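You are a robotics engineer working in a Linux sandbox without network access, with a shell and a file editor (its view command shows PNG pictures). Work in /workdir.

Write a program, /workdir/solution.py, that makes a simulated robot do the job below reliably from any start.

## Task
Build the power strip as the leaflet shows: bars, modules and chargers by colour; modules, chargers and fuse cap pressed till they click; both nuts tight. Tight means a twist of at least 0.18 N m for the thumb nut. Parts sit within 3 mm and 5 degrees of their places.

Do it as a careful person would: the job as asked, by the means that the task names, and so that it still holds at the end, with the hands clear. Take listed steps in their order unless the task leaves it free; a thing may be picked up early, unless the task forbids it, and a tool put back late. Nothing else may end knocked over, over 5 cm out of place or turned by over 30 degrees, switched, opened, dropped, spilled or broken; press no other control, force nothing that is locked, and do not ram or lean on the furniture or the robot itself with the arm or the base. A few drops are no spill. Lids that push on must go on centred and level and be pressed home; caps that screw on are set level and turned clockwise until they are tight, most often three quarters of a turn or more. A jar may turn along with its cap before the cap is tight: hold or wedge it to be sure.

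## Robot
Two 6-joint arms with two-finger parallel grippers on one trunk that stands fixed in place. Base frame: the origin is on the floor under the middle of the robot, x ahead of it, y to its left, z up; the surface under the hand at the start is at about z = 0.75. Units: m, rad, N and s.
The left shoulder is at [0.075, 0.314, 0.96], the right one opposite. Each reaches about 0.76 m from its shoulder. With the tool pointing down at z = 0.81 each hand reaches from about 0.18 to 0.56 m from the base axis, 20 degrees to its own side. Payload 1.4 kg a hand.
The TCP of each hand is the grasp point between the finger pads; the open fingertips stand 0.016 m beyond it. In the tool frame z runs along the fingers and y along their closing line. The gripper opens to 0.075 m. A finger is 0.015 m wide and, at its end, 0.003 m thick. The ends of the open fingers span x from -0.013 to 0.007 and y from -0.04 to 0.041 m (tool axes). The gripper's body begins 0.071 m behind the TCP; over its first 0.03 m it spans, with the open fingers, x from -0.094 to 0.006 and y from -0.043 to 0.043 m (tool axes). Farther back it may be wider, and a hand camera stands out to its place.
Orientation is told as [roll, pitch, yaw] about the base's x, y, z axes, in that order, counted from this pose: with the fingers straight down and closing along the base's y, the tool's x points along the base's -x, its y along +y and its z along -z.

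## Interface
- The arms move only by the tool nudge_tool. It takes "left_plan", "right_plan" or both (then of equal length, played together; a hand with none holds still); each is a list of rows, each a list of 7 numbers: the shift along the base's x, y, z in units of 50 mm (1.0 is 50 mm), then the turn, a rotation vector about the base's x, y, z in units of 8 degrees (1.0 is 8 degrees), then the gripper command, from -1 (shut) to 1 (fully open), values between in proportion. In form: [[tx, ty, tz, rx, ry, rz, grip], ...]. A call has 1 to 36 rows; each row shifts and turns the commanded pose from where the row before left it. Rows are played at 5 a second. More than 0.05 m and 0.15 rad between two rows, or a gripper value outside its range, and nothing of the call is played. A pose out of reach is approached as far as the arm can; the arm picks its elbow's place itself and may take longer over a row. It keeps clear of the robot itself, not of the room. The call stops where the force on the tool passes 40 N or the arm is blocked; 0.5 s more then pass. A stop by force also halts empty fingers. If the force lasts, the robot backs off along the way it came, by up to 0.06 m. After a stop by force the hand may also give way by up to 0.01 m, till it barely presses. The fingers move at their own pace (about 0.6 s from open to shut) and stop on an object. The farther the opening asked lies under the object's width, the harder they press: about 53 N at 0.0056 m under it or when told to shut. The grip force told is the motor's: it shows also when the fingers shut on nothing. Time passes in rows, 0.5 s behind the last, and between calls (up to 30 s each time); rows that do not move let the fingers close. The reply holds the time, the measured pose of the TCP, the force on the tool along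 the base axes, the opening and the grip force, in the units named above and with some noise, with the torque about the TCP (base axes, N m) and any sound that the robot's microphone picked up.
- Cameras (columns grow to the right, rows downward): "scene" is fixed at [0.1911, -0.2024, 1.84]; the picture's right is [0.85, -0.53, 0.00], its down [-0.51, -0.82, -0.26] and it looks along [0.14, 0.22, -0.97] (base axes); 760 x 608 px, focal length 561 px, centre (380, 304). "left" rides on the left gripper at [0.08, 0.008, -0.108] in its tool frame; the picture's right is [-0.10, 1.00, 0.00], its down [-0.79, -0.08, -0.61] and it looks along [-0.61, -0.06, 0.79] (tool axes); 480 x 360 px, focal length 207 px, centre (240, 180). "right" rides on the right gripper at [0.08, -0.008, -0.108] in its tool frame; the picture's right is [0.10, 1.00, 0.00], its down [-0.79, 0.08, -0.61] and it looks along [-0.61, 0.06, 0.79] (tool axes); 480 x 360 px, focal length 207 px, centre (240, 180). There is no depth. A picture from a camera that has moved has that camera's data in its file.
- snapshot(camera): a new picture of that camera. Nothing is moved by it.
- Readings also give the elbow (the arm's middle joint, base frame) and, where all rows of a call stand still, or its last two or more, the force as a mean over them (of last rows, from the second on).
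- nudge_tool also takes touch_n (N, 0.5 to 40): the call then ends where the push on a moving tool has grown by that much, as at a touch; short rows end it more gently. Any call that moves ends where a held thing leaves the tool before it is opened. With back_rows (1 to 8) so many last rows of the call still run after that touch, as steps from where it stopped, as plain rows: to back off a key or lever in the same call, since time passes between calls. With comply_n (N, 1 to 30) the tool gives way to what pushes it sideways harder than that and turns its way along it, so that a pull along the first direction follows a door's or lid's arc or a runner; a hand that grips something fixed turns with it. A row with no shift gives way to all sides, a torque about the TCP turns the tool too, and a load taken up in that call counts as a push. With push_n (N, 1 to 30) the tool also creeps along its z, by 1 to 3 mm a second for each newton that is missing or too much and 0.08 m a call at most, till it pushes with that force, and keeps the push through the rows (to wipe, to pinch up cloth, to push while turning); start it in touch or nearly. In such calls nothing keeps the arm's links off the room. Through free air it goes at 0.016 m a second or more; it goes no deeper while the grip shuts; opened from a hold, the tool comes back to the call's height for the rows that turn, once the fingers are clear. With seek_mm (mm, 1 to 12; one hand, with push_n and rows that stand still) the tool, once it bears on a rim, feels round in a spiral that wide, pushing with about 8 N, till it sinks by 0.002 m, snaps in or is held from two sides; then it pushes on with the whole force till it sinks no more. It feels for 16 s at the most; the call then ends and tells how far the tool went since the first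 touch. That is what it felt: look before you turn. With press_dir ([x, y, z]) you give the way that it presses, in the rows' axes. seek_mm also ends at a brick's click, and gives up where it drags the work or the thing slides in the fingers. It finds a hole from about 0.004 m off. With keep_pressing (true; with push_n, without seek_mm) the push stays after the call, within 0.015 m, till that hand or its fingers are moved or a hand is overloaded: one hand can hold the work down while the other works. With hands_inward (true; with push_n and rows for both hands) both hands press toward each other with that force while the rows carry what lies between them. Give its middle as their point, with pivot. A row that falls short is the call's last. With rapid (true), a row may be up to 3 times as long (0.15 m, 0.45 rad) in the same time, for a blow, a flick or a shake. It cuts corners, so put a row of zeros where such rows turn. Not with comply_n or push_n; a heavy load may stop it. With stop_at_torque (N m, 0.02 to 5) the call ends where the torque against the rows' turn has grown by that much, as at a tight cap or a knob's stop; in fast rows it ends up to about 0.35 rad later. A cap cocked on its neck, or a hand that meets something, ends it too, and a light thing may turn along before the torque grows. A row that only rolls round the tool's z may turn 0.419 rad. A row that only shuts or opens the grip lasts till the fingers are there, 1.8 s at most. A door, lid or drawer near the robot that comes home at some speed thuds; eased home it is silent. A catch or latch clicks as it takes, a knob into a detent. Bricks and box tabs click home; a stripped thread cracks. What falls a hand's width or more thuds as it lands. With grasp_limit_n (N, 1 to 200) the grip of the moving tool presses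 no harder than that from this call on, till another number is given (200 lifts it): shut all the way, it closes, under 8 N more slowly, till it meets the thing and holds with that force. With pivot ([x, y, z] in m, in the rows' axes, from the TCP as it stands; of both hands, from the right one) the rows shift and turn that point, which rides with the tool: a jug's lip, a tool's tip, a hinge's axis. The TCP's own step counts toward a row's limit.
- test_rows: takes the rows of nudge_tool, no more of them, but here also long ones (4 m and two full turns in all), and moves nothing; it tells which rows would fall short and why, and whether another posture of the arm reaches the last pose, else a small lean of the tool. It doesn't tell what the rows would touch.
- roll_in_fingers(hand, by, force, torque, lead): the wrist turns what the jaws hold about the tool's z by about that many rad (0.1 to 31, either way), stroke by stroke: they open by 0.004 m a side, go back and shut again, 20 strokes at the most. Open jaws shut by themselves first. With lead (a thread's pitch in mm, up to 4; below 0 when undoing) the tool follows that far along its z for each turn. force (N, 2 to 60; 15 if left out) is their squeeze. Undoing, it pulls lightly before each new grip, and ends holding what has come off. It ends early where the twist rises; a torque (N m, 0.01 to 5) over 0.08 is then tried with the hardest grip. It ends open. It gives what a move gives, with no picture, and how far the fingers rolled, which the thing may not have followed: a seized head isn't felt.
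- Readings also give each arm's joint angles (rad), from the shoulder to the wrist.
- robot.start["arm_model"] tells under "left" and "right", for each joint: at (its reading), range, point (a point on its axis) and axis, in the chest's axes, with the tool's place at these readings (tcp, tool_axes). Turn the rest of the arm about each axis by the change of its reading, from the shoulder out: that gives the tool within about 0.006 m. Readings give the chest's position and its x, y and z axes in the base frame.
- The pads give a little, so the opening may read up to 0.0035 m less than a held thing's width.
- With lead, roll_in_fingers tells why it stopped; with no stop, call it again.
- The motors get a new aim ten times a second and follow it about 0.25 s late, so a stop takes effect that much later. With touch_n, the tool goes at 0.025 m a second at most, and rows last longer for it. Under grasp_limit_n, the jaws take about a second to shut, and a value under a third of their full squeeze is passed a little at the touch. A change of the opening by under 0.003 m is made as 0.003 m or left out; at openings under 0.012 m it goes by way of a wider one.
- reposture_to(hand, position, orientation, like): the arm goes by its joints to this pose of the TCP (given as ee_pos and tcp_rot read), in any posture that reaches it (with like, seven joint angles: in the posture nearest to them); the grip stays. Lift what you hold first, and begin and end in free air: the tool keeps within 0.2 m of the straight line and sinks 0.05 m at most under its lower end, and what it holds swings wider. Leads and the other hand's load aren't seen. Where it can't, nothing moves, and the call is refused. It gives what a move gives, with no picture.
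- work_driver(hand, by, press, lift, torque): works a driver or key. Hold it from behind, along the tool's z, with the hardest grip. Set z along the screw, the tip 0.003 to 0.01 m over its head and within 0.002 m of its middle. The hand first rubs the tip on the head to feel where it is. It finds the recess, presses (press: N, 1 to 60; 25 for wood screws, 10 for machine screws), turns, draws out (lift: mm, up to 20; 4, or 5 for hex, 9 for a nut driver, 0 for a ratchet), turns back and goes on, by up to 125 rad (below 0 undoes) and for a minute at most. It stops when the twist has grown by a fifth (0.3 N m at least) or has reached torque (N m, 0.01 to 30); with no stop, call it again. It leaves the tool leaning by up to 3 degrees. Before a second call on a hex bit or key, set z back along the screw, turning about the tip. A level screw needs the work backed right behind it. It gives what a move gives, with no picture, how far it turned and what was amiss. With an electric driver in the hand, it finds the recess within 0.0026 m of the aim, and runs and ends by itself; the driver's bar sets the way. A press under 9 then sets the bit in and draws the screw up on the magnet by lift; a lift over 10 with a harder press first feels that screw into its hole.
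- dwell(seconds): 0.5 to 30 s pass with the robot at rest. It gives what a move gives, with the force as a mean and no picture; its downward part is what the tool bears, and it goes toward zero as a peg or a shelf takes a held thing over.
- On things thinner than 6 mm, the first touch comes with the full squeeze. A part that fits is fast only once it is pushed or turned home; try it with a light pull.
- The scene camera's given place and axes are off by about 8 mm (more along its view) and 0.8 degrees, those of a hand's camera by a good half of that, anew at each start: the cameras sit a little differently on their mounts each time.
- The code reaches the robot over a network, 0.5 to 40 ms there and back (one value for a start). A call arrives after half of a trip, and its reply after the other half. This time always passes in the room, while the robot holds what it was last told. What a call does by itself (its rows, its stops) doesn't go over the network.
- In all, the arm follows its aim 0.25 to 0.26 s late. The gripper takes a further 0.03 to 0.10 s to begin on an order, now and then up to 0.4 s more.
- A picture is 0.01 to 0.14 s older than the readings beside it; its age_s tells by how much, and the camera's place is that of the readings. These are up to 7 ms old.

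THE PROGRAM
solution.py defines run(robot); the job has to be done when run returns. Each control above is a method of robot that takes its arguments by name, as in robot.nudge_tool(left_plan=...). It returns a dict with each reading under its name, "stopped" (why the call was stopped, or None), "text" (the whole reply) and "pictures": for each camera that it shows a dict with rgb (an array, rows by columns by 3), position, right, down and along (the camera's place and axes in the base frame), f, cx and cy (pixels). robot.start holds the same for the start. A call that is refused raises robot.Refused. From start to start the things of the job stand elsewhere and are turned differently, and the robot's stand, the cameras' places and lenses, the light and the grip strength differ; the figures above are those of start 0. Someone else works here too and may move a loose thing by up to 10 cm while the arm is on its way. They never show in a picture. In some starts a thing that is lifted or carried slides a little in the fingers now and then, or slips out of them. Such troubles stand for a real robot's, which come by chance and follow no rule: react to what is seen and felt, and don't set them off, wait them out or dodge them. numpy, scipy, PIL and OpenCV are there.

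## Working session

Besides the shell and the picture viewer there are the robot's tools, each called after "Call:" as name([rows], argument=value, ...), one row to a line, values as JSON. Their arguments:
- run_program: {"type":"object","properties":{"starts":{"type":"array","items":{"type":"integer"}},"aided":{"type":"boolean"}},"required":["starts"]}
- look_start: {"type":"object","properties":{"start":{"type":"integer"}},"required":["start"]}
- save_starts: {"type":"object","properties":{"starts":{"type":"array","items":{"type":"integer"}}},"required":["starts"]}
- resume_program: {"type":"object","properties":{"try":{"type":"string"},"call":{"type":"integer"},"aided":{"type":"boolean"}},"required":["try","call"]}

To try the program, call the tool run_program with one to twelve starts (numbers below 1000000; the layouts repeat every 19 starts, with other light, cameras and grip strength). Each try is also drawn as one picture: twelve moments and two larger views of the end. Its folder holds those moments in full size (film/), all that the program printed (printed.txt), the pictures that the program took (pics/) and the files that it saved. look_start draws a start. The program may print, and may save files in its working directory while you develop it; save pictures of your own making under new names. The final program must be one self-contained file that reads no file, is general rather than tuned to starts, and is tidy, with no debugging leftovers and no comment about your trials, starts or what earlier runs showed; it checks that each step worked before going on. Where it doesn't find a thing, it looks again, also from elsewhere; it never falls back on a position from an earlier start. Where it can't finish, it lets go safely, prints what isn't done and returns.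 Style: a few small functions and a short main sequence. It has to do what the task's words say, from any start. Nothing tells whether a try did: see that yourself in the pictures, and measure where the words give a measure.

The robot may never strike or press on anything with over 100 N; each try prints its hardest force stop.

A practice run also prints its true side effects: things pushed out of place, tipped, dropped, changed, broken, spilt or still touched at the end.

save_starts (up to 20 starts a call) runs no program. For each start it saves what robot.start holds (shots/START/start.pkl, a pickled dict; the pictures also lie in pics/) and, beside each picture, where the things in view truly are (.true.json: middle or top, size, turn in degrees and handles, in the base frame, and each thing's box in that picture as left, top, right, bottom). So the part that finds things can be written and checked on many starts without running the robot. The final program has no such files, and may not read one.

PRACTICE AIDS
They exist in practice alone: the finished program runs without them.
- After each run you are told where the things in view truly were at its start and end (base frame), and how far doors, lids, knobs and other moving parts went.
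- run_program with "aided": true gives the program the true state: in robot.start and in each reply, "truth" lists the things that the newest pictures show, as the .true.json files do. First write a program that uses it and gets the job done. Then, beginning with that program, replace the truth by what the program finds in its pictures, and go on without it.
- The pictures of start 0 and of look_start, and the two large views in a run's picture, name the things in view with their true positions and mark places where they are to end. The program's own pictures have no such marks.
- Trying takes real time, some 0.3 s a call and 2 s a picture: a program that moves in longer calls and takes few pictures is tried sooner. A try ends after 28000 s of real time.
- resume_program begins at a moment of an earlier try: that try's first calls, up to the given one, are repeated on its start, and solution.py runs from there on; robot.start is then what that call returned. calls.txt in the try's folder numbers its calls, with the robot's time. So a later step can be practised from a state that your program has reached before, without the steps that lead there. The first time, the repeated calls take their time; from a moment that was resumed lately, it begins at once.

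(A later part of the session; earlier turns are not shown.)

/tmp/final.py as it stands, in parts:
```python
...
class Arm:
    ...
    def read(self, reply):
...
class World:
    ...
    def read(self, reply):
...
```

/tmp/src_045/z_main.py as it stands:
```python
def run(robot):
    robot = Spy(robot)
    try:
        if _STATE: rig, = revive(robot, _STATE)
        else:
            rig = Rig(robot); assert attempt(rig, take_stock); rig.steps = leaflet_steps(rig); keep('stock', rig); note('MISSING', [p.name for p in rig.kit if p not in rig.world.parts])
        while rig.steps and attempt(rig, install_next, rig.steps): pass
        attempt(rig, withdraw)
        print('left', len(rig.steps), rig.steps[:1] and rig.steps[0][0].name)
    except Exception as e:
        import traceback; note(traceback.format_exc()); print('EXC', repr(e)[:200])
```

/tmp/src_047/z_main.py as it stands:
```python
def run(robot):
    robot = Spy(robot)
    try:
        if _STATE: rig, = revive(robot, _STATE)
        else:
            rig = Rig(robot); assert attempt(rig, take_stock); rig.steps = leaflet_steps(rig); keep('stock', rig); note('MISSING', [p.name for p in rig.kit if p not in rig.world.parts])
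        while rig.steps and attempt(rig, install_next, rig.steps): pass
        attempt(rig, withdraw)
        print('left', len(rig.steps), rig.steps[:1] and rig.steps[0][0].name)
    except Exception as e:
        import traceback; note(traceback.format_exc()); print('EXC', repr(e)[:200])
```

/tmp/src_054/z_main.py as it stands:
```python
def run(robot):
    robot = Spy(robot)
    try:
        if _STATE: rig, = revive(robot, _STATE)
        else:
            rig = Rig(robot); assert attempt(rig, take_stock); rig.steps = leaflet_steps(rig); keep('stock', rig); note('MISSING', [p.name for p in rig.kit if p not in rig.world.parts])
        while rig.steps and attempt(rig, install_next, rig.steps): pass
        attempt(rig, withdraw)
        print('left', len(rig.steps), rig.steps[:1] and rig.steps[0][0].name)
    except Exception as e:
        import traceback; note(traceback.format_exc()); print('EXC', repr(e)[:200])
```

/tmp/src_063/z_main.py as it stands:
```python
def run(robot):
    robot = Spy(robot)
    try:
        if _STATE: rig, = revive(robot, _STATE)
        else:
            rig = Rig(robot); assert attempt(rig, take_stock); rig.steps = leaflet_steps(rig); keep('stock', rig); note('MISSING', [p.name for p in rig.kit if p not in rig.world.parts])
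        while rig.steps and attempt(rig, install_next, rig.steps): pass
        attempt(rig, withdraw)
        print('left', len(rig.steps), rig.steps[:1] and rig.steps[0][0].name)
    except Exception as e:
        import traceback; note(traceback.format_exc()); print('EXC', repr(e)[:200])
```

```bash
cd /workdir && sed -n 480,800p /tmp/final.py
```

```text
    elbow, pitch = q[1] + q[2] - ELBOW_BEND, q[1] + q[2] + q[3] - np.pi
    out = 0.02 + UPPER_ARM * np.sin(q[1]) + FOREARM * np.sin(elbow) - WRIST * np.sin(pitch)
    up = UPPER_ARM * np.cos(q[1]) + FOREARM * np.cos(elbow) - WRIST * np.cos(pitch)
    axes = turn(Z * q[0]) @ turn(Y * pitch) @ turn(X * q[4]) @ turn(Z * q[5]) @ DOWN[:3, :3]
    return pose(axes @ WRIST_TO_TOOL + [0.06 + out * np.cos(q[0]), 0.3 * side + out * np.sin(q[0]), 0.96 + up], axes)


def backward(side, T):
    """Joint angles for one or many tool poses; beyond its reach the arm comes out stretched."""
    wrist = T[..., :3, 3] - T[..., :3, :3] @ WRIST_TO_TOOL - [0.06, 0.3 * side, 0.96]
    heading = np.arctan2(wrist[..., 1], wrist[..., 0])
    cos, sin, axes = np.cos(heading)[..., None], np.sin(heading)[..., None], T[..., :3, :3] @ DOWN[:3, :3]
    ahead, left = cos * axes[..., 0, :] + sin * axes[..., 1, :], cos * axes[..., 1, :] - sin * axes[..., 0, :]
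    pitch = np.arctan2(ahead[..., 2], axes[..., 2, 2])
    out, up = size(wrist[..., :2]) - 0.02 + WRIST * np.sin(pitch), wrist[..., 2] + WRIST * np.cos(pitch)
    bend = np.arccos(np.clip((out ** 2 + up ** 2 - UPPER_ARM ** 2 - FOREARM ** 2) / (2 * UPPER_ARM * FOREARM), -1, 0.996))
    shoulder = np.arctan2(out, up) - np.arctan2(FOREARM * np.sin(bend), UPPER_ARM + FOREARM * np.cos(bend))
    return np.stack([heading, shoulder, bend + ELBOW_BEND, pitch - shoulder - bend - ELBOW_BEND + np.pi,
                     np.arcsin(np.clip(-left[..., 2], -1, 1)), np.arctan2(left[..., 0], left[..., 1])], -1)


def joint_room(q):
    return np.minimum(q - JOINT_LOW, JOINT_HIGH - q).min(-1)


def hand_pose(place, yaw=0.0, pitch=0.0, roll=0.0):
    """Fingers down, then pitched so that they point away from the camera's side, then turned; in degrees."""
    return pose(place) @ turned(Z, yaw) @ turned(X, roll) @ turned(Y, -pitch) @ DOWN


class Arm:
    """An arm's readings, and its estimated errors: of its base, joint zeros, sag, play and tool, and a passing rest."""
    ERRORS = np.r_[doubt((3, 5, 6), 0.6), np.array([0.6, 0.8, 0.8, 3.5, 1.5, 1.8, 0.5, 0.5, 0.5, 0.05]) * DEG,
                   doubt((0.7, 0.7, 2), 0.3), doubt(0.9, 0.2)]

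    def __init__(self, name, start):
        self.name, self.side = name, 1 if name == "left" else -1
        self.error, self.play, self.q, self.slot = np.zeros(len(self.ERRORS)), 0.0, np.zeros(6), None
        self.read(start)
        picture = start["pictures"][name]
        axes = Rotation.from_matrix(np.c_[picture["right"], picture["down"], picture["along"]]).as_matrix()
        self.mount = inv(self.reading) @ pose(picture["position"], axes)
        self.aim, self.trim, self.opening, self.held, self.held_width = self.reading, np.zeros(6), OPEN, None, 0.0

    def read(self, reply):
        axes = Rotation.from_euler("xyz", reply[self.name + "_tcp_rot"]).as_matrix()
        self.reading = pose(reply[self.name + "_ee_pos"], axes) @ DOWN
        q = backward(self.side, self.reading)
        self.play, self.q = np.clip(self.play + (q[0] - self.q[0]) / (0.15 * DEG), -1, 1), q
        self.width = reply[self.name + "_gripper_width"]
        self.force = np.array(reply.get(self.name + "_mean force", reply[self.name + "_ft_force"]))
        self.torque = np.array(reply[self.name + "_ft_torque"])

    def bent(self, q, e):
        """How far the joints truly stand from their readings."""
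        q1, q2, q3, q4 = np.moveaxis(q[..., 1:5], -1, 0)
        return e[6:12] + np.stack(np.broadcast_arrays(-(0.12 * DEG + e[15]) * self.play, DEG + e[12] * (np.sin(q1) - 0.7), 0,
                                                      (0.7 * DEG + e[13]) * np.sin(q1 + q2 + q3), -(0.9 * DEG + e[14]) * np.sin(q4), 0), -1)

    def base(self, e):
        foot = pose([0.06, 0.3 * self.side, 0.92])
        return moved(foot, np.r_[0, 0, 0, e[3:6] - Y * 1.2 * DEG]) @ inv(foot)

    def shift(self, q, e, sense):
        """The shift that offsets most of the wrist's error; it fades as the elbow straightens."""
        full = e[:3] + X * 0.21 * e[9]
        out = full[0] * np.cos(q[..., 0]) + full[1] * np.sin(q[..., 0])
        most = 0.017 * (q[..., 2] - ELBOW_BEND - sense * np.sign(out) * 4 * DEG)
        return full * np.clip(most / (np.abs(out) + 1e-9), 0, 1)[..., None]

    def where(self, q=None, error=None):
        """Where the tool truly is at these joint readings."""
        q, e = self.q if q is None else q, self.error if error is None else error
        T = self.base(e) @ forward(self.side, q + self.bent(q, e)) @ moved(np.eye(4), e[16:22])
        return moved(T, e[22:] + np.r_[self.shift(q, e, 1), 0, 0, 0])

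    def joints_for(self, poses):
        """The joint readings at which the tool truly has this pose, or each of these."""
        e, poses = self.error, np.array(poses)
        poses[..., :3, 3] -= e[22:25]
        poses[..., :3, :3] = turn(-e[25:]) @ poses[..., :3, :3]
        poses = inv(self.base(e)) @ poses @ inv(moved(np.eye(4), e[16:22]))
        poses[..., :3, 3] -= self.shift(backward(self.side, poses), e, -1)
        q = backward(self.side, poses)
        return q - self.bent(q - self.bent(q, e), e)

    def strain(self, wrench):
        """How far the soft joints must be aimed ahead for the tool to exert this force and torque."""
        return np.array([gap(forward(self.side, self.q + 1e-5 * e), forward(self.side, self.q)) for e in np.eye(6)]) / 1e-5 @ wrench / STIFFNESS

    def felt_aim(self):
        """Where the motors aim, to judge by their upright effort; the rest is mostly friction."""
        return forward(self.side, self.q - self.strain(np.r_[self.force * Z, self.torque * Z]))

    def slopes(self, count):
        slopes, here = np.zeros((6, count)), self.where()
        nudged = np.array([self.where(error=self.error + 1e-5 * e) for e in np.eye(len(self.error))])
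        spins = nudged[:, :3, :3] @ here[:3, :3].T
        slopes[:, self.slot] = np.c_[nudged[:, :3, 3] - here[:3, 3], spins[:, [2, 0, 1], [1, 2, 0]]].T / 1e-5
        return slopes

    def absorb(self, step):
        self.error = self.error + step

    def hand(self):
        """The gripper's shapes in the tool's frame."""
        return [(PALM, np.eye(4))] + [(FINGERS[side], pose(Y * side * self.width / 2)) for side in ENDS]


def finger_edges(view, width, mount):
    counts = (size(np.diff(FINGER_OUTLINE, axis=0)) / MM).astype(int) + 2
    pairs = list(zip(FINGER_OUTLINE, FINGER_OUTLINE[1:], counts))
    points = np.vstack([a + (b - a) * (np.arange(n)[:, None] + 0.5) / n for a, b, n in pairs]) + Y * width / 2
    tangents = np.vstack([np.tile(b - a, (n, 1)) for a, b, n in pairs])
    points, tangents = np.vstack([points, points * [1, -1, 1]]), np.vstack([-tangents, tangents * [1, -1, 1]])
    across = unit(np.cross(apply(inv(mount), points), tangents @ mount[:3, :3])[:, :2])
    return Edges(view, points, across, np.tile([0.5, 0, 0], (len(points), 1)))


def fit_mount(shots, told):
    """The camera's true place on the hand, from pictures of the fingers at several openings, and how well it fits."""
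    spread = doubt(6, 0.5)
    draws = np.random.default_rng(2).normal(size=(4000, 6)) * doubt(6, 0.01)
    poses = np.linalg.inv(many_moved(told, draws))
    mount = inv(poses[np.argmax(sum(finger_edges(view, width, told).scores(poses, 3.0) for view, width in shots))])
    for reach in (6, 5, 4, 3, 2, 2, 1.5, 1.5):
        found = [finger_edges(view, width, mount).offsets(inv(mount), reach) for view, width in shots]
        offset, weight, slope = map(np.concatenate, zip(*found))
        slope = -slope @ both(mount[:3, :3].T) @ carried(mount, np.eye(4))
        weight = 3 * weight / (1 + (3 * offset / reach) ** 2)
        mount = moved(mount, np.linalg.solve(slope.T @ (slope * weight[:, None]) + np.diag(spread ** -2),
                                             slope.T @ (weight * offset) + gap(told, mount) / spread ** 2))
    return mount, np.mean((weight > 0) & (np.abs(offset) < 0.8))


# ---------------------------------------------------------------- what is known

class Part:
    """A thing, with its pose on its parent: the table (None), the chassis or an arm."""

    def __init__(self, name):
        self.name, self.kind, self.shape = name, name.split()[-1], SHAPES[name]
        self.parent, self.local, self.slot, self.measured_in = None, np.eye(4), None, None
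        self.long, self.homes, self.taken, self.seat, self.failed = self.shape.high[0] > 0.06, [], np.eye(4), None, []
        self.inspected, self.dropped, self.fitted, self.stuck, self.strokes = False, False, False, 0, 0

    @property
    def proof(self):
        """The share of its edges that has to show; less for pale things."""
        return 0.35 if self.name.startswith("white") or self.shape is FALLEN_FUSE else 0.5

    def where(self):
        return self.parent.where() @ self.local if self.parent else self.local

    def tipped(self):
        return abs(self.where()[2, 2]) < 0.5

    def fallen(self):
        return self.kind in FALLEN_HOLDS and tilt(self.where()) > 35

    def slopes(self, count):
        above = self.parent.where() if self.parent else np.eye(4)
        slopes = carried(above, self.where()) @ self.parent.slopes(count) if self.parent else np.zeros((6, count))
        slopes[:, self.slot] = both(above[:3, :3])
        return slopes

    def absorb(self, step):
        self.local = moved(self.local, step)


class World:
    """A Kalman filter over the errors of both arms and the poses of all parts."""

    def __init__(self, start):
        self.cov, self.parts = np.zeros((0, 0)), []
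        self.arms = [self.enrol(Arm(name, start), Arm.ERRORS) for name in ("left", "right")]

    def enrol(self, item, spread):
        item.slot = len(self.cov) + np.arange(len(spread))
        self.cov = np.pad(self.cov, (0, len(spread)))
        self.cov[item.slot, item.slot] = spread ** 2
        return item

    def add(self, name):
        return self.enrol(Part(name), np.zeros(6))

    def loosen(self, item, spread, keep=1.0):
        """Makes a part's pose, or an arm's passing error, less certain by standard deviations or by a covariance."""
        slot = item.slot[-6:]
        self.cov[slot] *= keep
        self.cov[:, slot] *= keep
        self.cov[np.ix_(slot, slot)] += np.diag(spread ** 2) if spread.ndim == 1 else spread

    def put(self, part, parent, local, spread):
        self.forget(part)
        self.parts.append(part)
        part.parent, part.local, part.measured_in = parent, local, None
        self.loosen(part, spread, keep=0)

    def forget(self, part):
        self.parts = [other for other in self.parts if other is not part]

    def relative(self, part, frame, offset=np.eye(4)):
        """A part's pose seen from a frame (an arm, a part or the table), and its slopes over the filter's state."""
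        origin, T, slopes = frame.where() if frame else np.eye(4), part.where(), part.slopes(len(self.cov))
        if frame:
            slopes = slopes - carried(origin, T) @ frame.slopes(len(self.cov))
        return inv(origin @ offset) @ T, both((origin @ offset)[:3, :3].T) @ slopes

    def attach(self, part, parent, spread):
        change = np.eye(len(self.cov))
        part.local, change[part.slot] = self.relative(part, parent)
        part.parent, part.measured_in, self.cov = parent, None, change @ self.cov @ change.T
        self.loosen(part, spread)

    def correct(self, slopes, information, pull):
        gain = self.cov @ slopes.T @ np.linalg.inv(np.eye(6) + information @ slopes @ self.cov @ slopes.T)
        self.cov = self.cov - gain @ information @ slopes @ self.cov
        self.cov = (self.cov + self.cov.T) / 2
        for item in self.arms + self.parts:
            item.absorb((gain @ pull)[item.slot])

    def expect(self, part, local, spread):
        """Takes in that a part must lie near this pose on its parent."""
        self.correct(np.eye(len(self.cov))[part.slot], np.diag(spread ** -2), gap(local, part.local) / spread ** 2)

    def read(self, reply):
        for arm in self.arms:
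            before, force = arm.reading, arm.force
            arm.read(reply)
            way = size(gap(arm.reading, before) * [1, 1, 1, 0.2, 0.2, 0.2]) + abs(arm.force[2] - force[2]) * MM
            keep = np.exp(-way / 0.08)
            arm.error[-6:] *= keep
            self.loosen(arm, Arm.ERRORS[-6:] * np.sqrt(1 - keep ** 2 + min(way / (5 * MM), 0.3)), keep)

    def saved(self):
        return self.cov.copy(), [arm.error.copy() for arm in self.arms], [(p, p.parent, p.local) for p in self.parts]

    def restore(self, saved):
        self.cov, self.parts = saved[0].copy(), [part for part, _, _ in saved[2]]
        for arm, error in zip(self.arms, saved[1]):
            arm.error = error.copy()
        for part, parent, local in saved[2]:
            part.parent, part.local = parent, local

    def postures(self):
        return [(arm.reading, arm.q, arm.play, arm.width) for arm in self.arms]

    def recall(self, postures):
        """Sets the arms as they stood at another moment, to use a picture from then."""
        for arm, posture in zip(self.arms, postures):
            arm.reading, arm.q, arm.play, arm.width = posture
            arm.error[-6:] = 0
            self.loosen(arm, Arm.ERRORS[-6:], keep=0)

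    @contextmanager
    def looking_back(self):
        now = self.postures()
        yield
        self.recall(now)

    def hint(self, arm, part, T, spread):
        """Takes in that a part shows near T as reckoned by this arm."""
        local, slopes = self.relative(part, arm)
        self.correct(slopes, np.diag(spread ** -2), gap(inv(arm.where()) @ T, local) / spread ** 2)

    def scene(self, camera, without=None):
        """All shapes with their poses in a camera's frame."""
        robot = [(shape, arm.where() @ T) for arm in self.arms for shape, T in arm.hand()] + [(CHEST, np.eye(4))]
        return [(shape, inv(camera) @ T) for shape, T in robot + [(p.shape, p.where()) for p in self.parts if p is not without]]

    def see(self, arm, view, part, slips=()):
        """Updates a part from a picture and gives the share of its edges found; None where it is out of sight.

        Slips are covariances of further ways it may have moved, taken on only where they fit the picture clearly better."""
        T, slopes = self.relative(part, arm, arm.mount)
        others = self.scene(arm.where() @ arm.mount, part)
        edges = visible_edges(view, part.shape, T, others)
        if len(edges.points) < min(len(part.shape.points) / 30, 60):
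            return None
        spread, own = slopes @ self.cov @ slopes.T, slopes[:, part.slot]
        range_error = T[:3, 3] * size(T[:3, 3]) / view.focal / np.ptp(part.shape.body, axis=0).max()
        floor = np.diag(doubt(0.12, 0.04) ** 2) + np.pad(np.outer(range_error, range_error), (0, 3))
        steady, share, evidence = fit_shape(view, part.shape, T, spread + floor, others)
        taken = np.zeros(6)
        for slip in slips if share < 0.85 else ():
            slipped, other, found = fit_shape(view, part.shape, T, spread + floor + own @ slip @ own.T, others)
            shift = ((view.pixels(apply(slipped, edges.points)) - view.pixels(apply(steady, edges.points))) * edges.across).sum(1)
            if other > share + 0.08 and (part.parent is None or share < part.proof or np.abs(shift).max() > 2):
                share, evidence, taken = other, found, slip
        if share >= part.proof and (part.measured_in is not arm or taken.any()):
            part.measured_in = arm if part.parent is arm else part.measured_in
            self.loosen(part, taken)
            soften = np.linalg.inv(np.eye(6) + evidence[0] @ floor)
            self.correct(slopes, soften @ evidence[0], soften @ evidence[1])
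        return share


# ---------------------------------------------------------------- moving

# The upward force (N) beyond which a hand surely bears on something.
BEARING = 5


class Trouble(Exception):
    """A step did not work."""


def lerp(start, end, stride, swing=6 * DEG):
    """Poses along the straight way, without its start."""
    step = gap(end, start)
    count = int(max(1, np.ceil(size(step[:3]) / stride), np.ceil(size(step[3:]) / swing)))
    return [moved(start, step * (k + 1) / count) for k in range(count)]


class Rig:
    """The robot together with what is known of its surroundings."""

    def __init__(self, robot):
        self.robot, self.world = robot, World(robot.start)
        self.arms, self.chassis, self.blank = self.world.arms, self.world.add("chassis"), self.world.saved()
```

```bash
cd /workdir && sed -n 800,1135p /tmp/final.py
```

```text
        self.arms, self.chassis, self.blank = self.world.arms, self.world.add("chassis"), self.world.saved()
        self.heard, self.kit, self.spots = "", [], []

    def other(self, arm):
        return self.arms[arm.side > 0]

    def send(self, arm, steps, **options):
        grip = float(np.clip(2 * arm.opening / OPEN - 1, -1, 1))
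        rows = [[*map(float, (step / doubt(50, 8)).round(5)), grip] for step in steps]
        try:
            reply = self.robot.nudge_tool(**{arm.name + "_plan": rows}, **options)
        except self.robot.Refused as refusal:
            arm.aim = arm.felt_aim()
            raise Trouble(f"a move was refused: {refusal}")
        self.world.read(reply)
        self.heard += reply["text"]
        return reply

    def play(self, arm, aims, rest=1, **options):
        """Sends the arm's aim through these poses, then rests for some rows. Gives why it stopped early, if it did."""
        steps = [gap(b, a) for a, b in zip([arm.aim] + aims, aims)] + [np.zeros(6)] * rest
        arm.aim = ([arm.aim] + aims)[-1]
        for first in range(0, len(steps), 36):
            reply = self.send(arm, steps[first:first + 36], **options)
            if reply["stopped"] or "out of reach" in reply["text"]:
                self.send(arm, [np.zeros(6)] * 2)
                arm.aim, arm.trim = arm.felt_aim(), np.zeros(6)
                break
        other = self.other(arm)
        if "meet the other arm" in reply["text"] and not other.held:
            self.line(other, moved(other.where(), Y * other.side * 0.03))
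        return reply["stopped"]

    def follow(self, arm, joints, rest=1, press=0.0, twist=0.0, learn=0.5, **stop):
        """Moves through these joint angles, aiming ahead by what friction takes, a downward push (N) and a clockwise twist (N m).

        Tells whether it was stopped, which is only to be expected while it pushes."""
        aims, way, strain = [arm.aim], 0, arm.strain(np.r_[-press * Z, -twist * Z])
        for before, q in zip([arm.q, *joints], joints):
            way = np.clip(way + (q - before) / (0.5 * FRICTION), -1, 1)
            aims += lerp(aims[-1], moved(forward(arm.side, q + way * FRICTION + strain), arm.trim), 0.012 if press else 0.049, 0.149)
        stopped = self.play(arm, aims[1:], rest, **stop)
        if stopped and press <= 0:
            raise Trouble("the arm was stopped")
        if arm.force[2] < BEARING:
            arm.trim = np.clip(arm.trim + learn * gap(forward(arm.side, joints[-1]), arm.reading), -doubt(20, 5), doubt(20, 5))
        return bool(stopped)

    def line(self, arm, T, stride=0.012, **options):
        self.follow(arm, arm.joints_for(lerp(arm.where(), T, stride)), **options)

    def ease(self, arm):
        """Takes back the push of a hand that bears on something, and tells whether it did."""
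        bears = arm.force[2] > BEARING
        if bears:
            self.follow(arm, [arm.q], learn=0)
        return bears

    def reach(self, arm, T, tolerance=0.8 * MM):
        """Moves straight to a pose, and corrects what is left."""
        for allowed in tolerance * np.array([1, 1, 1, 1.3, 1.7, 2.5]):
            if size(gap(T, arm.where()) * [1, 1, 0.5, 0.05, 0.05, 0.05]) < allowed:
                return
            self.line(arm, T)
            if self.ease(arm) and size(gap(T, arm.where())[:3]) > tolerance:
                break
        raise Trouble("the hand cannot get there")

    def swing(self, arm, T, rest=1):
        """Moves by the joints."""
        goal = arm.joints_for(T)
        count = int(np.abs((goal - arm.q) * [2, 2, 2, 1.3, 1.3, 1]).max() / 0.12) + 1
        self.follow(arm, np.linspace(arm.q, goal, count + 1)[1:], rest)

    def grip(self, arm, opening, squeeze=200):
        arm.opening = opening
        self.play(arm, [], 2, grasp_limit_n=squeeze)

    def view(self, arm):
        picture = self.robot.snapshot(camera=arm.name)["pictures"][arm.name]
        return View(picture, arm, self.world.postures())


# ---------------------------------------------------------------- finding things

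CELL, BLANK = 2.5 * MM, 0.9
GRID = np.stack(np.meshgrid(0.08 + np.arange(360) * CELL, np.arange(600) * CELL - 0.73, indexing="ij"), -1)


def camera_of(world, view):
    world.recall(view.postures)
    return view.arm.where() @ view.arm.mount


def uncovered(view, scene, margin):
    """A mask of the pixels that lie clear of the scene's shapes."""
    mask = np.ones(view.extent[::-1], np.uint8)
    for shape, T in scene:
        points = apply(T, shape.points)
        pixels = np.int32(view.pixels(points).round())
        for index in np.unique(shape.owner[points[:, 2] > 0.02]):
            cv2.fillConvexPoly(mask, cv2.convexHull(pixels[(shape.owner == index) & (points[:, 2] > 0.02)]), 0)
    return cv2.erode(mask, np.ones((2 * margin + 1,) * 2))


def clarity(world, view, points):
    """Pixels of a grid of points in a view, and how well it shows them."""
    camera = camera_of(world, view)
    if view.free is None:
        free = uncovered(view, [(shape, inv(view.arm.mount) @ T) for shape, T in view.arm.hand()], 8)
        free[int(0.8 * len(free)):] = 0
        view.free = np.minimum(cv2.distanceTransform(np.pad(free, 1), cv2.DIST_L2, 3)[1:-1, 1:-1] / 20, 1) ** 2
    local = apply(np.float32(inv(camera)), np.float32(points))
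    pixels = np.float32(view.pixels(local))
    shown = cv2.remap(view.free, pixels, None, cv2.INTER_LINEAR) * (local[..., 2] > 0.03)
    return pixels, np.float32(shown * np.maximum((camera[2, 3] - points[..., 2]) * 0.25 / (local ** 2).sum(-1), 0) ** 3)


def features(image):
    """Brightness, tint and the strength of sharp edges."""
    slope = np.hypot(*[cv2.Sobel(image[..., 0], -1, k, 1 - k) for k in (0, 1)]) / 4
    return np.dstack([0.6 * (image[..., 0] - BLANK), image[..., 1:] / (image[..., :1] + 0.15), 0.25 * np.tanh(np.maximum(slope - 0.015, 0) * 14)])


def overview(world, views, height, masks=None):
    """The views' features laid onto a level plane; nil where none shows it, and where the masks cover it."""
    points = np.dstack([GRID, np.full(GRID.shape[:2], height)])
    total, weights = 0, 1e-3
    for view in views:
        pixels, weight = clarity(world, view, points)
        open_weight = weight * (cv2.remap(masks[view], pixels, None, cv2.INTER_NEAREST) if masks else 1)
        total = total + features(cv2.remap(view.image, pixels, None, cv2.INTER_LINEAR)) * open_weight[..., None]
        weights = weights + (0.9 * open_weight + 0.1 * weight)[..., None]
    return total / weights


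def stamp(shape, rest, height):
    """How a resting shape shows in an overview, with a rim of table, and a weight for each cell as last channel."""
    reach = int(size(apply(rest, shape.corners)[:, :2]).max() / CELL) + 8
    cells = np.stack(np.meshgrid(*[np.arange(-reach, reach + 0.1, 0.5) * CELL] * 2, indexing="ij"), -1)
    layers = []
    for slope in disc(0.9, 6):
        eye = pose([*slope, height + 1]) @ DOWN
        rays = apply(inv(eye), np.c_[cells.reshape(-1, 2), np.full(cells[..., 0].size, height)])
        hits = [shape.cast(inv(eye) @ rest, some) for some in np.array_split(rays, reach // 3)]
        depth, solid = [np.concatenate(column).reshape(cells.shape[:2]) for column in zip(*hits)]
        level = np.minimum(*[np.abs(depth - np.roll(depth, step, (0, 1))) for step in ENDS]) < 0.1 * MM
        colours = np.where(depth[..., None] < 9, shape.colours[solid] * (0.65 + 0.35 * level[..., None]), BLANK)
        layer = cv2.GaussianBlur(np.float32(np.dstack([colours @ OPPONENT.T, depth < 9])), (0, 0), 0.8)[::2, ::2]
        layers.append(np.dstack([features(layer[..., :3]), layer[..., 3]]))
    image = np.mean(layers, 0)
    image[..., -1] += cv2.dilate(np.float32(image[..., -1] > 0.4), np.ones((9, 9))) * 0.4
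    return image


def likely_poses(world, views, shape, rest, region=True, masks=None):
    """The poses at which the views look most like the resting shape, each after its score."""
    levels = apply(rest, shape.body)[:, 2]
    height = levels.max() - (0.5 if np.ptp(shape.body, axis=0)[1] < 5 * MM else 0.1) * np.ptp(levels)
    image, pattern = overview(world, views, height, masks), stamp(shape, rest, height)
    if np.ptp(shape.colours[0]) > 0.2:
        image[..., ::3] *= 0.25
        pattern[..., ::3] *= 0.25
    middle = len(pattern) // 2
    symmetric = (np.abs(pattern - pattern[::-1, ::-1]).sum((0, 1)) < 0.2 * np.abs(pattern).sum((0, 1)) + 1).all()
    best, best_yaw = np.zeros((2, *image.shape[:2]), np.float32)
    spectra = fft.rfft2(np.roll([*cv2.split(image), (image ** 2).sum(2)], middle, (1, 2)))
    for yaw in np.arange(0, 180 if symmetric else 360, np.clip(300 / middle - 2.5, 2, 15)):
        spin = cv2.getRotationMatrix2D((middle, middle), yaw, 1)
        *wanted, weight = [cv2.warpAffine(channel, spin, channel.shape) for channel in cv2.split(pattern)]
        weight /= weight.sum()
        tint = (wanted * weight).sum((1, 2), keepdims=True)
        means = fft.irfft2(spectra * fft.rfft2(weight, best.shape).conj())
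        match = fft.irfft2((spectra[:-1] * fft.rfft2((wanted - tint) * weight, best.shape).conj()).sum(0))
        scatter = means[-1] - (means[:-1] ** 2).sum(0) + (weight * (wanted - tint) ** 2).sum()
        score = 2 * match / (scatter + ((means[:-1] - tint) ** 2).sum(0)) * region
        best_yaw[score > best], best = yaw, np.maximum(best, score)
    peaks = np.argwhere((best > 0) & (best == cv2.dilate(best, np.ones((9, 9)))))
    peaks = peaks[np.argsort(-best[tuple(peaks.T)])[:20]]
    return [(best[i, j], pose([*GRID[i, j], 0]) @ turned(Z, best_yaw[i, j]) @ rest) for i, j in peaks]


def lying(shape, axes=np.eye(4), height=0.0):
    """The pose of a shape so turned that rests this many millimetres over the table."""
    return pose(Z * (TABLE + height * MM - apply(axes, shape.corners)[:, 2].min())) @ axes


def lying_doubt(part, mm, degrees, askew=1):
    return doubt((mm, mm, 0.4 + 0.4 * askew), (1.5 * askew, 0.4 * askew, degrees / 4) if part.long else (0.6 * askew, 0.6 * askew, degrees))


def usual_rests(part):
    upright = np.eye(4)
    ways = {"chassis": [(upright, 2)], "deck": [(upright, 12)], "plate": [(upright, 12)], "fuse": [(upright, 3)],
            "bar": [(upright, 1.5), (turned(X, 90), 0)], "charger": [(upright, 4), (turned(Y, 90), 0)]}
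    return [lying(part.shape, *way) for way in ways.get(part.kind, [(upright, 0)])]


def fallen_rests(part):
    """The further ways in which a part may come to lie once it has been moved."""
    flat, side, end = (np.eye(4), 0), (turned(X, 90), 0), (turned(Y, 90), 0)
    ways = {"bar": [(turned(X, 90), 8)], "deck": [flat], "plate": [flat], "charger": [side], "module": [side, end], "block": [side, end],
            "nut": [(turned(Y, 90) @ turned(Z, 22.5), 0)]}
    return [lying(part.shape, *way) for way in ways.get(part.kind, [end])]


def leaning_on(chassis, part):
    """Guesses at a board that has slid off the chassis and leans on its side."""
    places = product(range(-75, 76, 25), ENDS, ((64, 10, 12), (52, 19, 33))) if part.kind in ("deck", "plate") else []
    return [(chassis.where() @ shifted(x, side * y, z) @ turned(X, -side * roll), doubt((5, 9, 3), (1, 8, 1))) for x, side, (y, z, roll) in places]


def best_views(world, views, points):
    return sorted(views, key=lambda view: -(clarity(world, view, points[None])[1] ** 0.2).mean())


def agreement(world, views, part, count):
    """Fits a part to the views that show it best, and tells how well its edges and colours are borne out."""
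    views, shares, votes = best_views(world, views, apply(part.where(), part.shape.corners))[:count + 2], [], [np.zeros((0, 2))]
    for view in views:
        world.recall(view.postures)
        share = world.see(view.arm, view, part)
        shares += [] if share is None else [share]
        if len(shares) == count or (len(shares) >= 2 and max(shares) < 0.35):
            break
    for view in views if sum(shares) > 0.5 else []:
        camera = camera_of(world, view)
        votes.append(colour_votes(view, part.shape, inv(camera) @ part.where(), world.scene(camera, part)))
    return sum(shares) / max(len(shares), min(2, len(views))) * colour_fit(np.vstack(votes))


def overlaps(world, part, T):
    """Tells whether a part at this pose would lie within the table or another thing."""
    middle, margin = apply(T, part.shape.body.mean(0)), np.ptp(part.shape.body, axis=0).min() / 3
    inner = [(apply(inv(other.where()), middle), other.shape.body) for other in world.parts if other is not part]
    sunken = apply(T, part.shape.corners)[:, 2].min() < TABLE - 7 * MM
    return sunken or any(((point > body.min(0) - margin) & (point < body.max(0) + margin)).all() for point, body in inner)


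def settle_on(world, views, part, guesses, record=0.5):
    """Puts a part where the best of the guesses, each a pose and its doubt, leads; it counts as not found if none fits the views."""
    world.forget(part)
    before = best = world.saved()
    for T, spread in guesses:
        world.restore(before)
        world.put(part, None, T, spread)
        share = agreement(world, views, part, 4) - 0.01 * (spread[4] / DEG - 0.6)
        if share > record and not (part.dropped and overlaps(world, part, part.where())):
            record, best = share, world.saved()
    world.restore(best)
    return part in world.parts


def unknown(world, views, margin=1):
    return {view: uncovered(view, world.scene(camera_of(world, view)), margin) for view in views}


def guesses_in(world, views, part, rests, region, spread, masked=True):
    """Guesses at where a part lies in one of these ways."""
    masks, poses = masked and unknown(world, views), []
    for rest in rests:
        found = [guess for guess in likely_poses(world, views, part.shape, rest, region, masks) if not overlaps(world, part, guess[1])]
        poses += [T for score, T in found[:5] if score > max(found[0][0] - 0.15, 0.07)]
    return [(other, spread) for T in poses for other in lookalikes(part, T)]


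def lookalikes(part, T):
    """A pose, and those that are easily mistaken for it."""
    if part.kind == "bar" and (T[2, 2] > 0.5 or T[2, 3] < TABLE + 3 * MM):
        return [pose([*T[:2, 3], 0]) @ turned(Z, heading(T[:3, 0])) @ rest for rest in usual_rests(part)]
    yaws = (0,) if part.long else (0, 180) if T[2, 2] < 0.5 else (0, 90) if part.kind == "module" else (0,)
    middle = pose(apply(T, part.shape.body.mean(0)))
    return [middle @ turned(Z, yaw) @ inv(middle) @ T for yaw in yaws]


def markings(view, shape, T):
    """How well the picture shows the markings on the top of a module at this pose before the camera."""
    line = np.arange(-19, 19.5, 0.5)
    pixels = np.float32(view.pixels(apply(T, np.array([(x, y, 28) for x in line for y in line]) * MM)))
    tops = cv2.remap(view.image, pixels[None], None, cv2.INTER_LINEAR), np.float32(first_hit(view, [(shape, T)], pixels)[1] @ OPPONENT.T)
    seen, expected = [np.subtract(*[cv2.GaussianBlur(top.reshape(len(line), -1, 3), (0, 0), blur) for blur in (1, 5)]) for top in tops]
    return cv2.matchTemplate(seen, expected[5:-5, 5:-5], cv2.TM_CCOEFF_NORMED).max()


TUMBLES = [turned(Z, yaw) @ turned(axis, tilt) for axis, tilt, yaws in
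           ((X, 0, 180), (X, 45, 360), (Y, 45, 360), (X, 90, 180), (Y, 90, 180)) for yaw in range(0, yaws, yaws // 6)]
FLIPS = [turned(X, roll) @ turned(Z, yaw) for roll in (0, 180) for yaw in (0, 90)]


def support(sights, shape, T):
    """By how much the edges that bear a pose out outweigh those that are missing."""
    seen = [(visible_edges(view, shape, frame @ T, others), frame @ T) for view, frame, others in sights]
    return sum(edges.weight.sum() * (edges.scores(shown[None], 1.0)[0] - 0.3) for edges, shown in seen if len(edges.points))


def tumbled(world, views, part, place):
    """A guess at how a small part lies that may be turned any way about a place. A block is alike from above and below."""
    middle = pose(part.shape.middle)
    poses, views = [pose(place) @ inv(middle)], best_views(world, views, place + part.shape.corners - part.shape.middle)[:3]
    sights = [(view, inv(camera_of(world, view)), world.scene(camera_of(world, view), part)) for view in views]
    for turns, spread in ((TUMBLES, doubt(7, 13)), (FLIPS, doubt(2.5, 5))):
        poses = [best_guess(sights, part.shape, T @ middle @ axes @ inv(middle), np.diag(spread ** 2)) for T in poses for axes in turns]
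        poses = sorted(poses, key=lambda T: -support(sights, part.shape, T))[:3]
    return poses[0] @ middle @ turned(X, 180 * (part.kind == "block" and tilt(poses[0]) > 90)) @ inv(middle), doubt(1.5, 3)


def with_tumbles(world, views, part, guesses):
    """Some guesses and, for each of their places, the best of all ways to lie there. The fuse is too slim for that."""
    places = [apply(T, part.shape.middle) for T, _ in guesses if part.kind != "fuse"]
    return guesses + [tumbled(world, views, part, place) for k, place in enumerate(places) if all(size(place - p) > 0.018 for p in places[:k])]


def find_leaflet(world, views, leaflet):
    """Adds the leaflet, which stands behind the work, as an obstacle."""
    foot, behind = SHAPES["leaflet foot"], GRID[..., 0] - max(part.where()[0, 3] for part in world.parts if part.long)
    found = likely_poses(world, views, foot, lying(foot), (behind > 0.03) & (behind < 0.22), unknown(world, views, 4))
    for score, T in [guess for guess in found if abs(guess[1][0, 0]) > 0.8][:1]:
        world.put(leaflet, None, T @ turned(Z, 0 if T[0, 0] > 0 else 180), doubt(1, 1))


def beside(chassis):
    """The cells where parts may lie: not far in front of the chassis, where the table ends."""
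    return GRID[..., 0] > chassis.where()[0, 3] - 0.21


# ---------------------------------------------------------------- planning

def box_points(low, high, spacing):
    points = np.stack(np.meshgrid(*[np.linspace(a, b, int((b - a) / spacing) + 2) for a, b in zip(low, high)]), -1)
    return points[((points == low) | (points == high)).any(-1)] * MM


def finger_points():
    rows = [[z] + [np.interp(z, FINGER_LEVELS[:, 0], column) for column in FINGER_LEVELS.T[1:]] for z in np.arange(16, -66, -4.5)]
    return np.array([(x, side * y, z) for z, far, close, *faces in rows for y in faces for side in ENDS
                     for x in np.linspace(far, close, int((close - far) / 6) + 2)]) * MM
```

```bash
cd /workdir && cat src/j_survey.py; awk '{ if (length>140) n++; if (length>120) m++ } END {print n, m}' /tmp/final.py; python3 - <<'E'
import ast,re
s=open('/tmp/final.py').read(); t=ast.parse(s)
names=[n.name for n in ast.walk(t) if isinstance(n,(ast.FunctionDef,ast.ClassDef))]+[x.id for n in t.body if isinstance(n,ast.Assign) for tg in n.targets for x in ast.walk(tg) if isinstance(x,ast.Name)]
for n in names:
    if len(re.findall(r'\b'+n+r'\b',s))<2: print('unused',n)
for f in ast.walk(t):
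    if isinstance(f,ast.FunctionDef):
        st={x.id for x in ast.walk(f) if isinstance(x,ast.Name) and isinstance(x.ctx,ast.Store)}|{a.arg for a in f.args.args}
        ld={x.id for x in ast.walk(f) if isinstance(x,ast.Name) and isinstance(x.ctx,ast.Load)}
        if st-ld-{'_','self'}: print(f.name, st-ld-{'_'})
print(sorted([(f.end_lineno-f.lineno,f.name) for f in ast.walk(t) if isinstance(f,ast.FunctionDef)])[-12:])
E
```

```text
# ---------------------------------------------------------------- looking around

# Where the left hand looks from (x, y, z, yaw, pitch); the right hand mirrors it.
LOOKOUTS = [(0.29, 0.46, 0.93, 0, -6), (0.43, 0.46, 0.93, 10, 6), (0.55, 0.42, 0.93, 10, 20), (0.53, 0.22, 0.93, 0, 14),
            (0.41, 0.29, 0.93, 0, 0), (0.29, 0.26, 0.93, 0, -6), (0.32, 0.08, 0.94, 0, -4), (0.46, 0.08, 0.94, -10, 10)]
PARKED = (0.26, 0.48, 0.95, 20, 0)
KIT = ["deck", "face plate", "red module", "blue module", "green module", "black module", "grey module",
       "end block", "end block", "brown bar", "green bar", "blue bar", "fuse cap", "leaflet", "thumb nut", "thumb nut",
       "white module", "red charger", "blue charger", "charger holder", "fuse holder", "fuse", "white charger"]
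RANDOM = np.random.default_rng(0)


def lookout(arm, x, y, z, yaw, pitch):
    return hand_pose([x, arm.side * y, z], arm.side * yaw, pitch)


def other_lookouts():
    return LOOKOUTS + RANDOM.uniform(-1, 1, (len(LOOKOUTS), 5)) * (0.02, 0.03, 0.02, 20, 0) - (0, 0, 0.01, 0, 0)


def find_chassis(rig, arm, views):
    """Finds the chassis in one arm's views, which also measures that arm's errors."""
    world, chassis = rig.world, rig.chassis
    for view in views[::-1]:
        before = world.saved()
        for _, T in likely_poses(world, [view], chassis.shape, *usual_rests(chassis))[:1]:
            if chassis not in world.parts:
                world.put(chassis, None, T, doubt((50, 50, 0.1), (0.02, 0.02, 20)))
            world.hint(arm, chassis, T, doubt(7, 4))
            if (world.see(arm, view, chassis) or 0) > 0.55 and agreement(world, [v for v in views if v is not view], chassis, 9) > 0.6:
                return True
        world.restore(before)
    return False


def survey(rig, arm, places):
    """Looks over one half of the table, and measures the hand camera's place and the arm's errors on the way."""
    views = []
    for place, opening in zip(places, [OPEN, 0.055, 0.035, 0.015] * 2):
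        arm.opening = opening
        rig.swing(arm, lookout(arm, *place), rest=2)
        views.append((rig.view(arm), arm.width))
    arm.mount, views = fit_mount(views, arm.mount)[0], [view for view, _ in views]
    with rig.world.looking_back():
        if not find_chassis(rig, arm, views):
            raise Trouble("the chassis was not found")
    (x, y), share = rig.chassis.where()[:2, 3], 1
    for ahead, aside, *rest in ((-0.03, 0.10, 0.88, -80, 10), (-0.05, 0.02, 0.90, -130, 5), (-0.03, 0.12, 0.88, 45, 5)):
        T = lookout(arm, min(x + ahead, 0.47), max(y * arm.side + aside, 0.06), *rest)
        if joint_room(arm.joints_for(T)) > 0:
            rig.swing(arm, T, rest=2)
            views.append(rig.view(arm))
            share = rig.world.see(arm, views[-1], rig.chassis) or share
    if share < 0.5:
        raise Trouble("the chassis is not where it was")
    rig.swing(arm, lookout(arm, *PARKED))
    return views


def holder_guesses(world):
    """Where the chargers' holder may be, to judge by those that stand in it."""
    standing = [part.where() for part in world.parts if part.kind == "charger" and part.where()[2, 2] > 0.9]
    return [pose([*T[:2, 3], TABLE]) @ turned(Z, heading(T[:3, 0])) @ shifted(x) for T in standing for x in (-58, 0, 58)]


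def find_fuse(rig, views, fuse, region):
    """Finds the fuse by its holder."""
    holder = rig.kit[KIT.index("fuse holder")]
    if holder in rig.world.parts and not fuse.failed or identify(rig, views, holder, region):
        rig.world.put(fuse, holder, shifted(z=3), doubt(0.3, 1))
    return fuse in rig.world.parts


def identify(rig, views, part, region=True, hunches=()):
    """Finds a part of the kit in the views, by a search of a region of the table or at one of the hunches."""
    world, region = rig.world, beside(rig.chassis) & region
    world.forget(part)
    with world.looking_back():
        if part.name == "leaflet":
            return find_leaflet(world, views, part)
        if part.name == "fuse":
            if not part.dropped or len(part.failed) % 4 == 2:
                return find_fuse(rig, views, part, region)
            part.shape = FALLEN_FUSE
        if part.name == "charger holder" and settle_on(world, views, part, zip(holder_guesses(world), repeat(lying_doubt(part, 4, 15)))):
            return True
        guesses = [*hunches, *guesses_in(world, views, part, usual_rests(part), region, lying_doubt(part, 6, 10))]
        if part.failed:
            guesses += guesses_in(world, views, part, fallen_rests(part), region, lying_doubt(part, 6, 10, 6)) + leaning_on(rig.chassis, part)
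        if not part.dropped:
            return settle_on(world, views, part, guesses)
        on_top = [raised(fallen_rests(part)[0], height) for height in (0.016, 0.045) if part.kind != "fuse"]
        guesses += guesses_in(world, views, part, on_top, region, doubt(6, 6), masked=False)
        return settle_on(world, views, part, with_tumbles(world, views, part, guesses), 0.3)


def take_stock(rig):
    """Measures both arms and finds the parts of the kit."""
    places = other_lookouts() if rig.kit else LOOKOUTS
    rig.world.restore(rig.blank)
    rig.kit = [rig.world.add(name) for name in KIT]
    for arm in rig.arms:
        rig.swing(arm, lookout(arm, *PARKED))
    views = [view for arm in rig.arms for view in survey(rig, arm, places)]
    for part in rig.kit * 2:
        if part not in rig.world.parts:
            identify(rig, views, part)
    rig.spots = [part.where()[:2, 3] for part in rig.world.parts if part.kind in ("module", "block")]


13 105
unused run
find_leaflet {'score'}
[(19, 'best_guess'), (20, 'identify'), (21, 'survey'), (21, 'tighten'), (22, 'approach'), (24, 'likely_poses'), (24, 'pick'), (24, 'see'), (24, 'visible_edges'), (27, '__init__'), (27, 'work_in'), (33, 'cheapest_way')]
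```

```bash
cd /workdir && grep -v '#D$' src/[a-y]_*.py | awk -F: '{l=$0; sub(/^[^:]*:/,"",l); if (length(l)>132) print $0}' | sed 's/^src\///; s/_[a-z]*\.py//' | wc -l;  grep -v '#D$' src/[a-y]_*.py | awk -F: '{l=$0; sub(/^[^:]*:/,"",l); if (length(l)>132) print $0}' | sed 's/^src\///; s/_[a-z]*\.py//'; cat build.py
```

```text
38
b:                if na @ nb > 0.9999 or colour == "shade" or (colour == "gleam" and corners[i, 0] == corners[j, 0]) or (printed and i < len(corners) / 2):
b:        self.middle = np.average([solid.mean(0) for solid in self.solids], 0, [np.ptp(solid, axis=0).prod() for solid in self.solids])
b:    return [s * [length / 2 - corner, width / 2 - corner] + corner * np.array([np.cos(a + k * np.pi / 2), np.sin(a + k * np.pi / 2)])
c:FINGER_LEVELS = np.array([(-69, -72, 5, 4, 25.3), (-51.3, -65, 6.9, 3.3, 23.8), (-12.1, -29, 6.5, 0.9, 7.6), (15, -4.2, 6.3, 0.2, 2.7)])
c:SHAPES["leaflet"] = Shape([prism(oblong(200 - x, 422), 1.73 * x, 1.73 * x + 9, "paper", (100 + x / 2, 0)) for x in range(0, 176, 5)], 20)
c:SHADED_BAR = Shape([prism(oblong(289, 3), -9, 9, "shade")] + [prism(oblong(289, 3), 9 * end, 9.1 * end, "gleam") for end in ENDS], 4, 12)
e:                                                      (0.7 * DEG + e[13]) * np.sin(q1 + q2 + q3), -(0.9 * DEG + e[14]) * np.sin(q4), 0), -1)
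e:        return np.array([gap(forward(self.side, self.q + 1e-5 * e), forward(self.side, self.q)) for e in np.eye(6)]) / 1e-5 @ wrench / STIFFNESS
g:            aims += lerp(aims[-1], moved(forward(arm.side, q + way * FRICTION + strain), arm.trim), 0.012 if press else 0.049, 0.149)
h:    return np.dstack([0.6 * (image[..., 0] - BLANK), image[..., 1:] / (image[..., :1] + 0.15), 0.25 * np.tanh(np.maximum(slope - 0.015, 0) * 14)])
h:    return doubt((mm, mm, 0.4 + 0.4 * askew), (1.5 * askew, 0.4 * askew, degrees / 4) if part.long else (0.6 * askew, 0.6 * askew, degrees))
h:    ways = {"bar": [(turned(X, 90), 8)], "deck": [flat], "plate": [flat], "charger": [side], "module": [side, end], "block": [side, end],
h:    return [(chassis.where() @ shifted(x, side * y, z) @ turned(X, -side * roll), doubt((5, 9, 3), (1, 8, 1))) for x, side, (y, z, roll) in places]
h:    """Puts a part where the best of the guesses, each a pose and its doubt, leads; it counts as not found if none fits the views."""
h:        found = [guess for guess in likely_poses(world, views, part.shape, rest, region, masks) if not overlaps(world, part, guess[1])]
h:    tops = cv2.remap(view.image, pixels[None], None, cv2.INTER_LINEAR), np.float32(first_hit(view, [(shape, T)], pixels)[1] @ OPPONENT.T)
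h:    seen, expected = [np.subtract(*[cv2.GaussianBlur(top.reshape(len(line), -1, 3), (0, 0), blur) for blur in (1, 5)]) for top in tops]
h:        poses = [best_guess(sights, part.shape, T @ middle @ axes @ inv(middle), np.diag(spread ** 2)) for T in poses for axes in turns]
h:    return guesses + [tumbled(world, views, part, place) for k, place in enumerate(places) if all(size(place - p) > 0.018 for p in places[:k])]
i:    return min(np.maximum(CHEST_LOW - places, places - CHEST_HIGH).max(1).min(), size(np.abs(places[:, :2]) - (0.06, 0.3)).min() - 0.055)
i:    "fuse": [(turned(Z, yaw), 6.3, (0, 0, 29), 0) for yaw in range(0, 180, 20)] + [(np.eye(4), 6.3, (-x, 0, 31), x) for x in (6, 7, 8)],
i:    "module": [(turned(Z, yaw), 44, (0, 0, z), cost) for yaw in (0, 90) for z, cost in ((8, 0), (4, 1))] + [(turned(X, 90), 30, (0, 0, 15), 0)],
i:    "nut": [(turned(Z, yaw), 26.4, (0, 0, z), 0) for yaw in np.arange(22.5, 180, 45) for z in (5, 11)] + [(turned(X, 90), 17, (0, 0, 8.5), 0)],
i:    "cap": [(turned(Z, yaw), 20.3, (0, 0, z), 0) for yaw in range(0, 180, 10) for z in (9, 15)] + [(turned(X, 90), 24, (0, 0, 12), 0)]}
i:        rolls = {"bar": range(-10, 11) if part.tipped() else range(-42, 43, 3), "deck": range(-9, 10, 3), "plate": (-6, 0, 6)}.get(part.kind, (0,))
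i:        pitches = range(-42, 43, 6) if part.long else range(-175, 181, 5) if part.kind == "charger" or tilt(part.where()) > 35 else range(-42, 61, 3)
i:    """The cost of working at each of these tool poses; infinite beyond the arm's reach. Spare reach lets a hand follow a bar that swings."""
i:    cost = (lean / (30 * DEG)) ** 2 + 2 * np.maximum(1 - room / (20 * DEG), 0) ** 2 + 0.1 * q[..., 5] ** 2 + (stretch / (6 * DEG)) ** 2
i:        costs[chosen] += np.select([relief.room(hands[chosen], fingers_at(width + gape), margin) > 0.7 * MM for gape, margin in GAPES],
i:            costs[index] += np.interp(room, [2 * MM, 14 * MM, 28 * MM], [40, 8, 0], np.inf) + 100 * overhang(apply(hands[index], SIGHT_LINE))
i:    costs = np.array([[weight * reach_costs(arm, place @ hold, *need) + (np.inf if arm.held else grasps.costs / 2) for arm in world.arms]
j:            if (world.see(arm, view, chassis) or 0) > 0.55 and agreement(world, [v for v in views if v is not view], chassis, 9) > 0.6:
j:        if part.name == "charger holder" and settle_on(world, views, part, zip(holder_guesses(world), repeat(lying_doubt(part, 4, 15)))):
j:            guesses += guesses_in(world, views, part, fallen_rests(part), region, lying_doubt(part, 6, 10, 6)) + leaning_on(rig.chassis, part)
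k:    homes = [home for other in rig.kit if other is part or other.fitted and other.kind == part.kind == "bar" for home in other.homes]
k:    again = [hand_costs(rig.arms, relief, hands[tilts > 55] @ PAD @ turned(Y, pitch) @ inv(PAD), arm.width, 0.045) for pitch in (-65, 65)]
k:    rig.world.expect(part, seat, doubt((1, 1, 1), (0.3, 0.3, 30)) if part.kind in ("nut", "fuse", "cap") else doubt((1, 0.8, 0.3), (0.3, 0.3, 1)))
k:    """Takes a part up so that it can be brought to one of its places, if need be by way of spots from where it can be taken better."""
#!/usr/bin/env python3
# build.py [main-file] [--final] [-o out]
import sys,glob,re
args=[a for a in sys.argv[1:] if not a.startswith('-')]
files=sorted(glob.glob('/workdir/src/[a-y]_*.py'))
body=''.join(open(f).read() for f in files)
main=open(args[0] if args else '/workdir/src/z_main.py').read()
if '--final' in sys.argv:
    out=''.join(l for l in (body+main).splitlines(True) if not l.rstrip().endswith('#D'))
else:
    st=[a[8:] for a in sys.argv if a.startswith('--state=')]
    import base64,zlib
    out=body+open('/workdir/src/dbg.py').read()+'import zlib\n_STATE=%s\n'%('zlib.decompress(base64.b64decode(%r))'%base64.b64encode(zlib.compress(open(glob.glob(st[0])[0],'rb').read())) if st else None)+main
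open(args[1] if len(args)>1 else '/workdir/solution.py','w').write(out)
```

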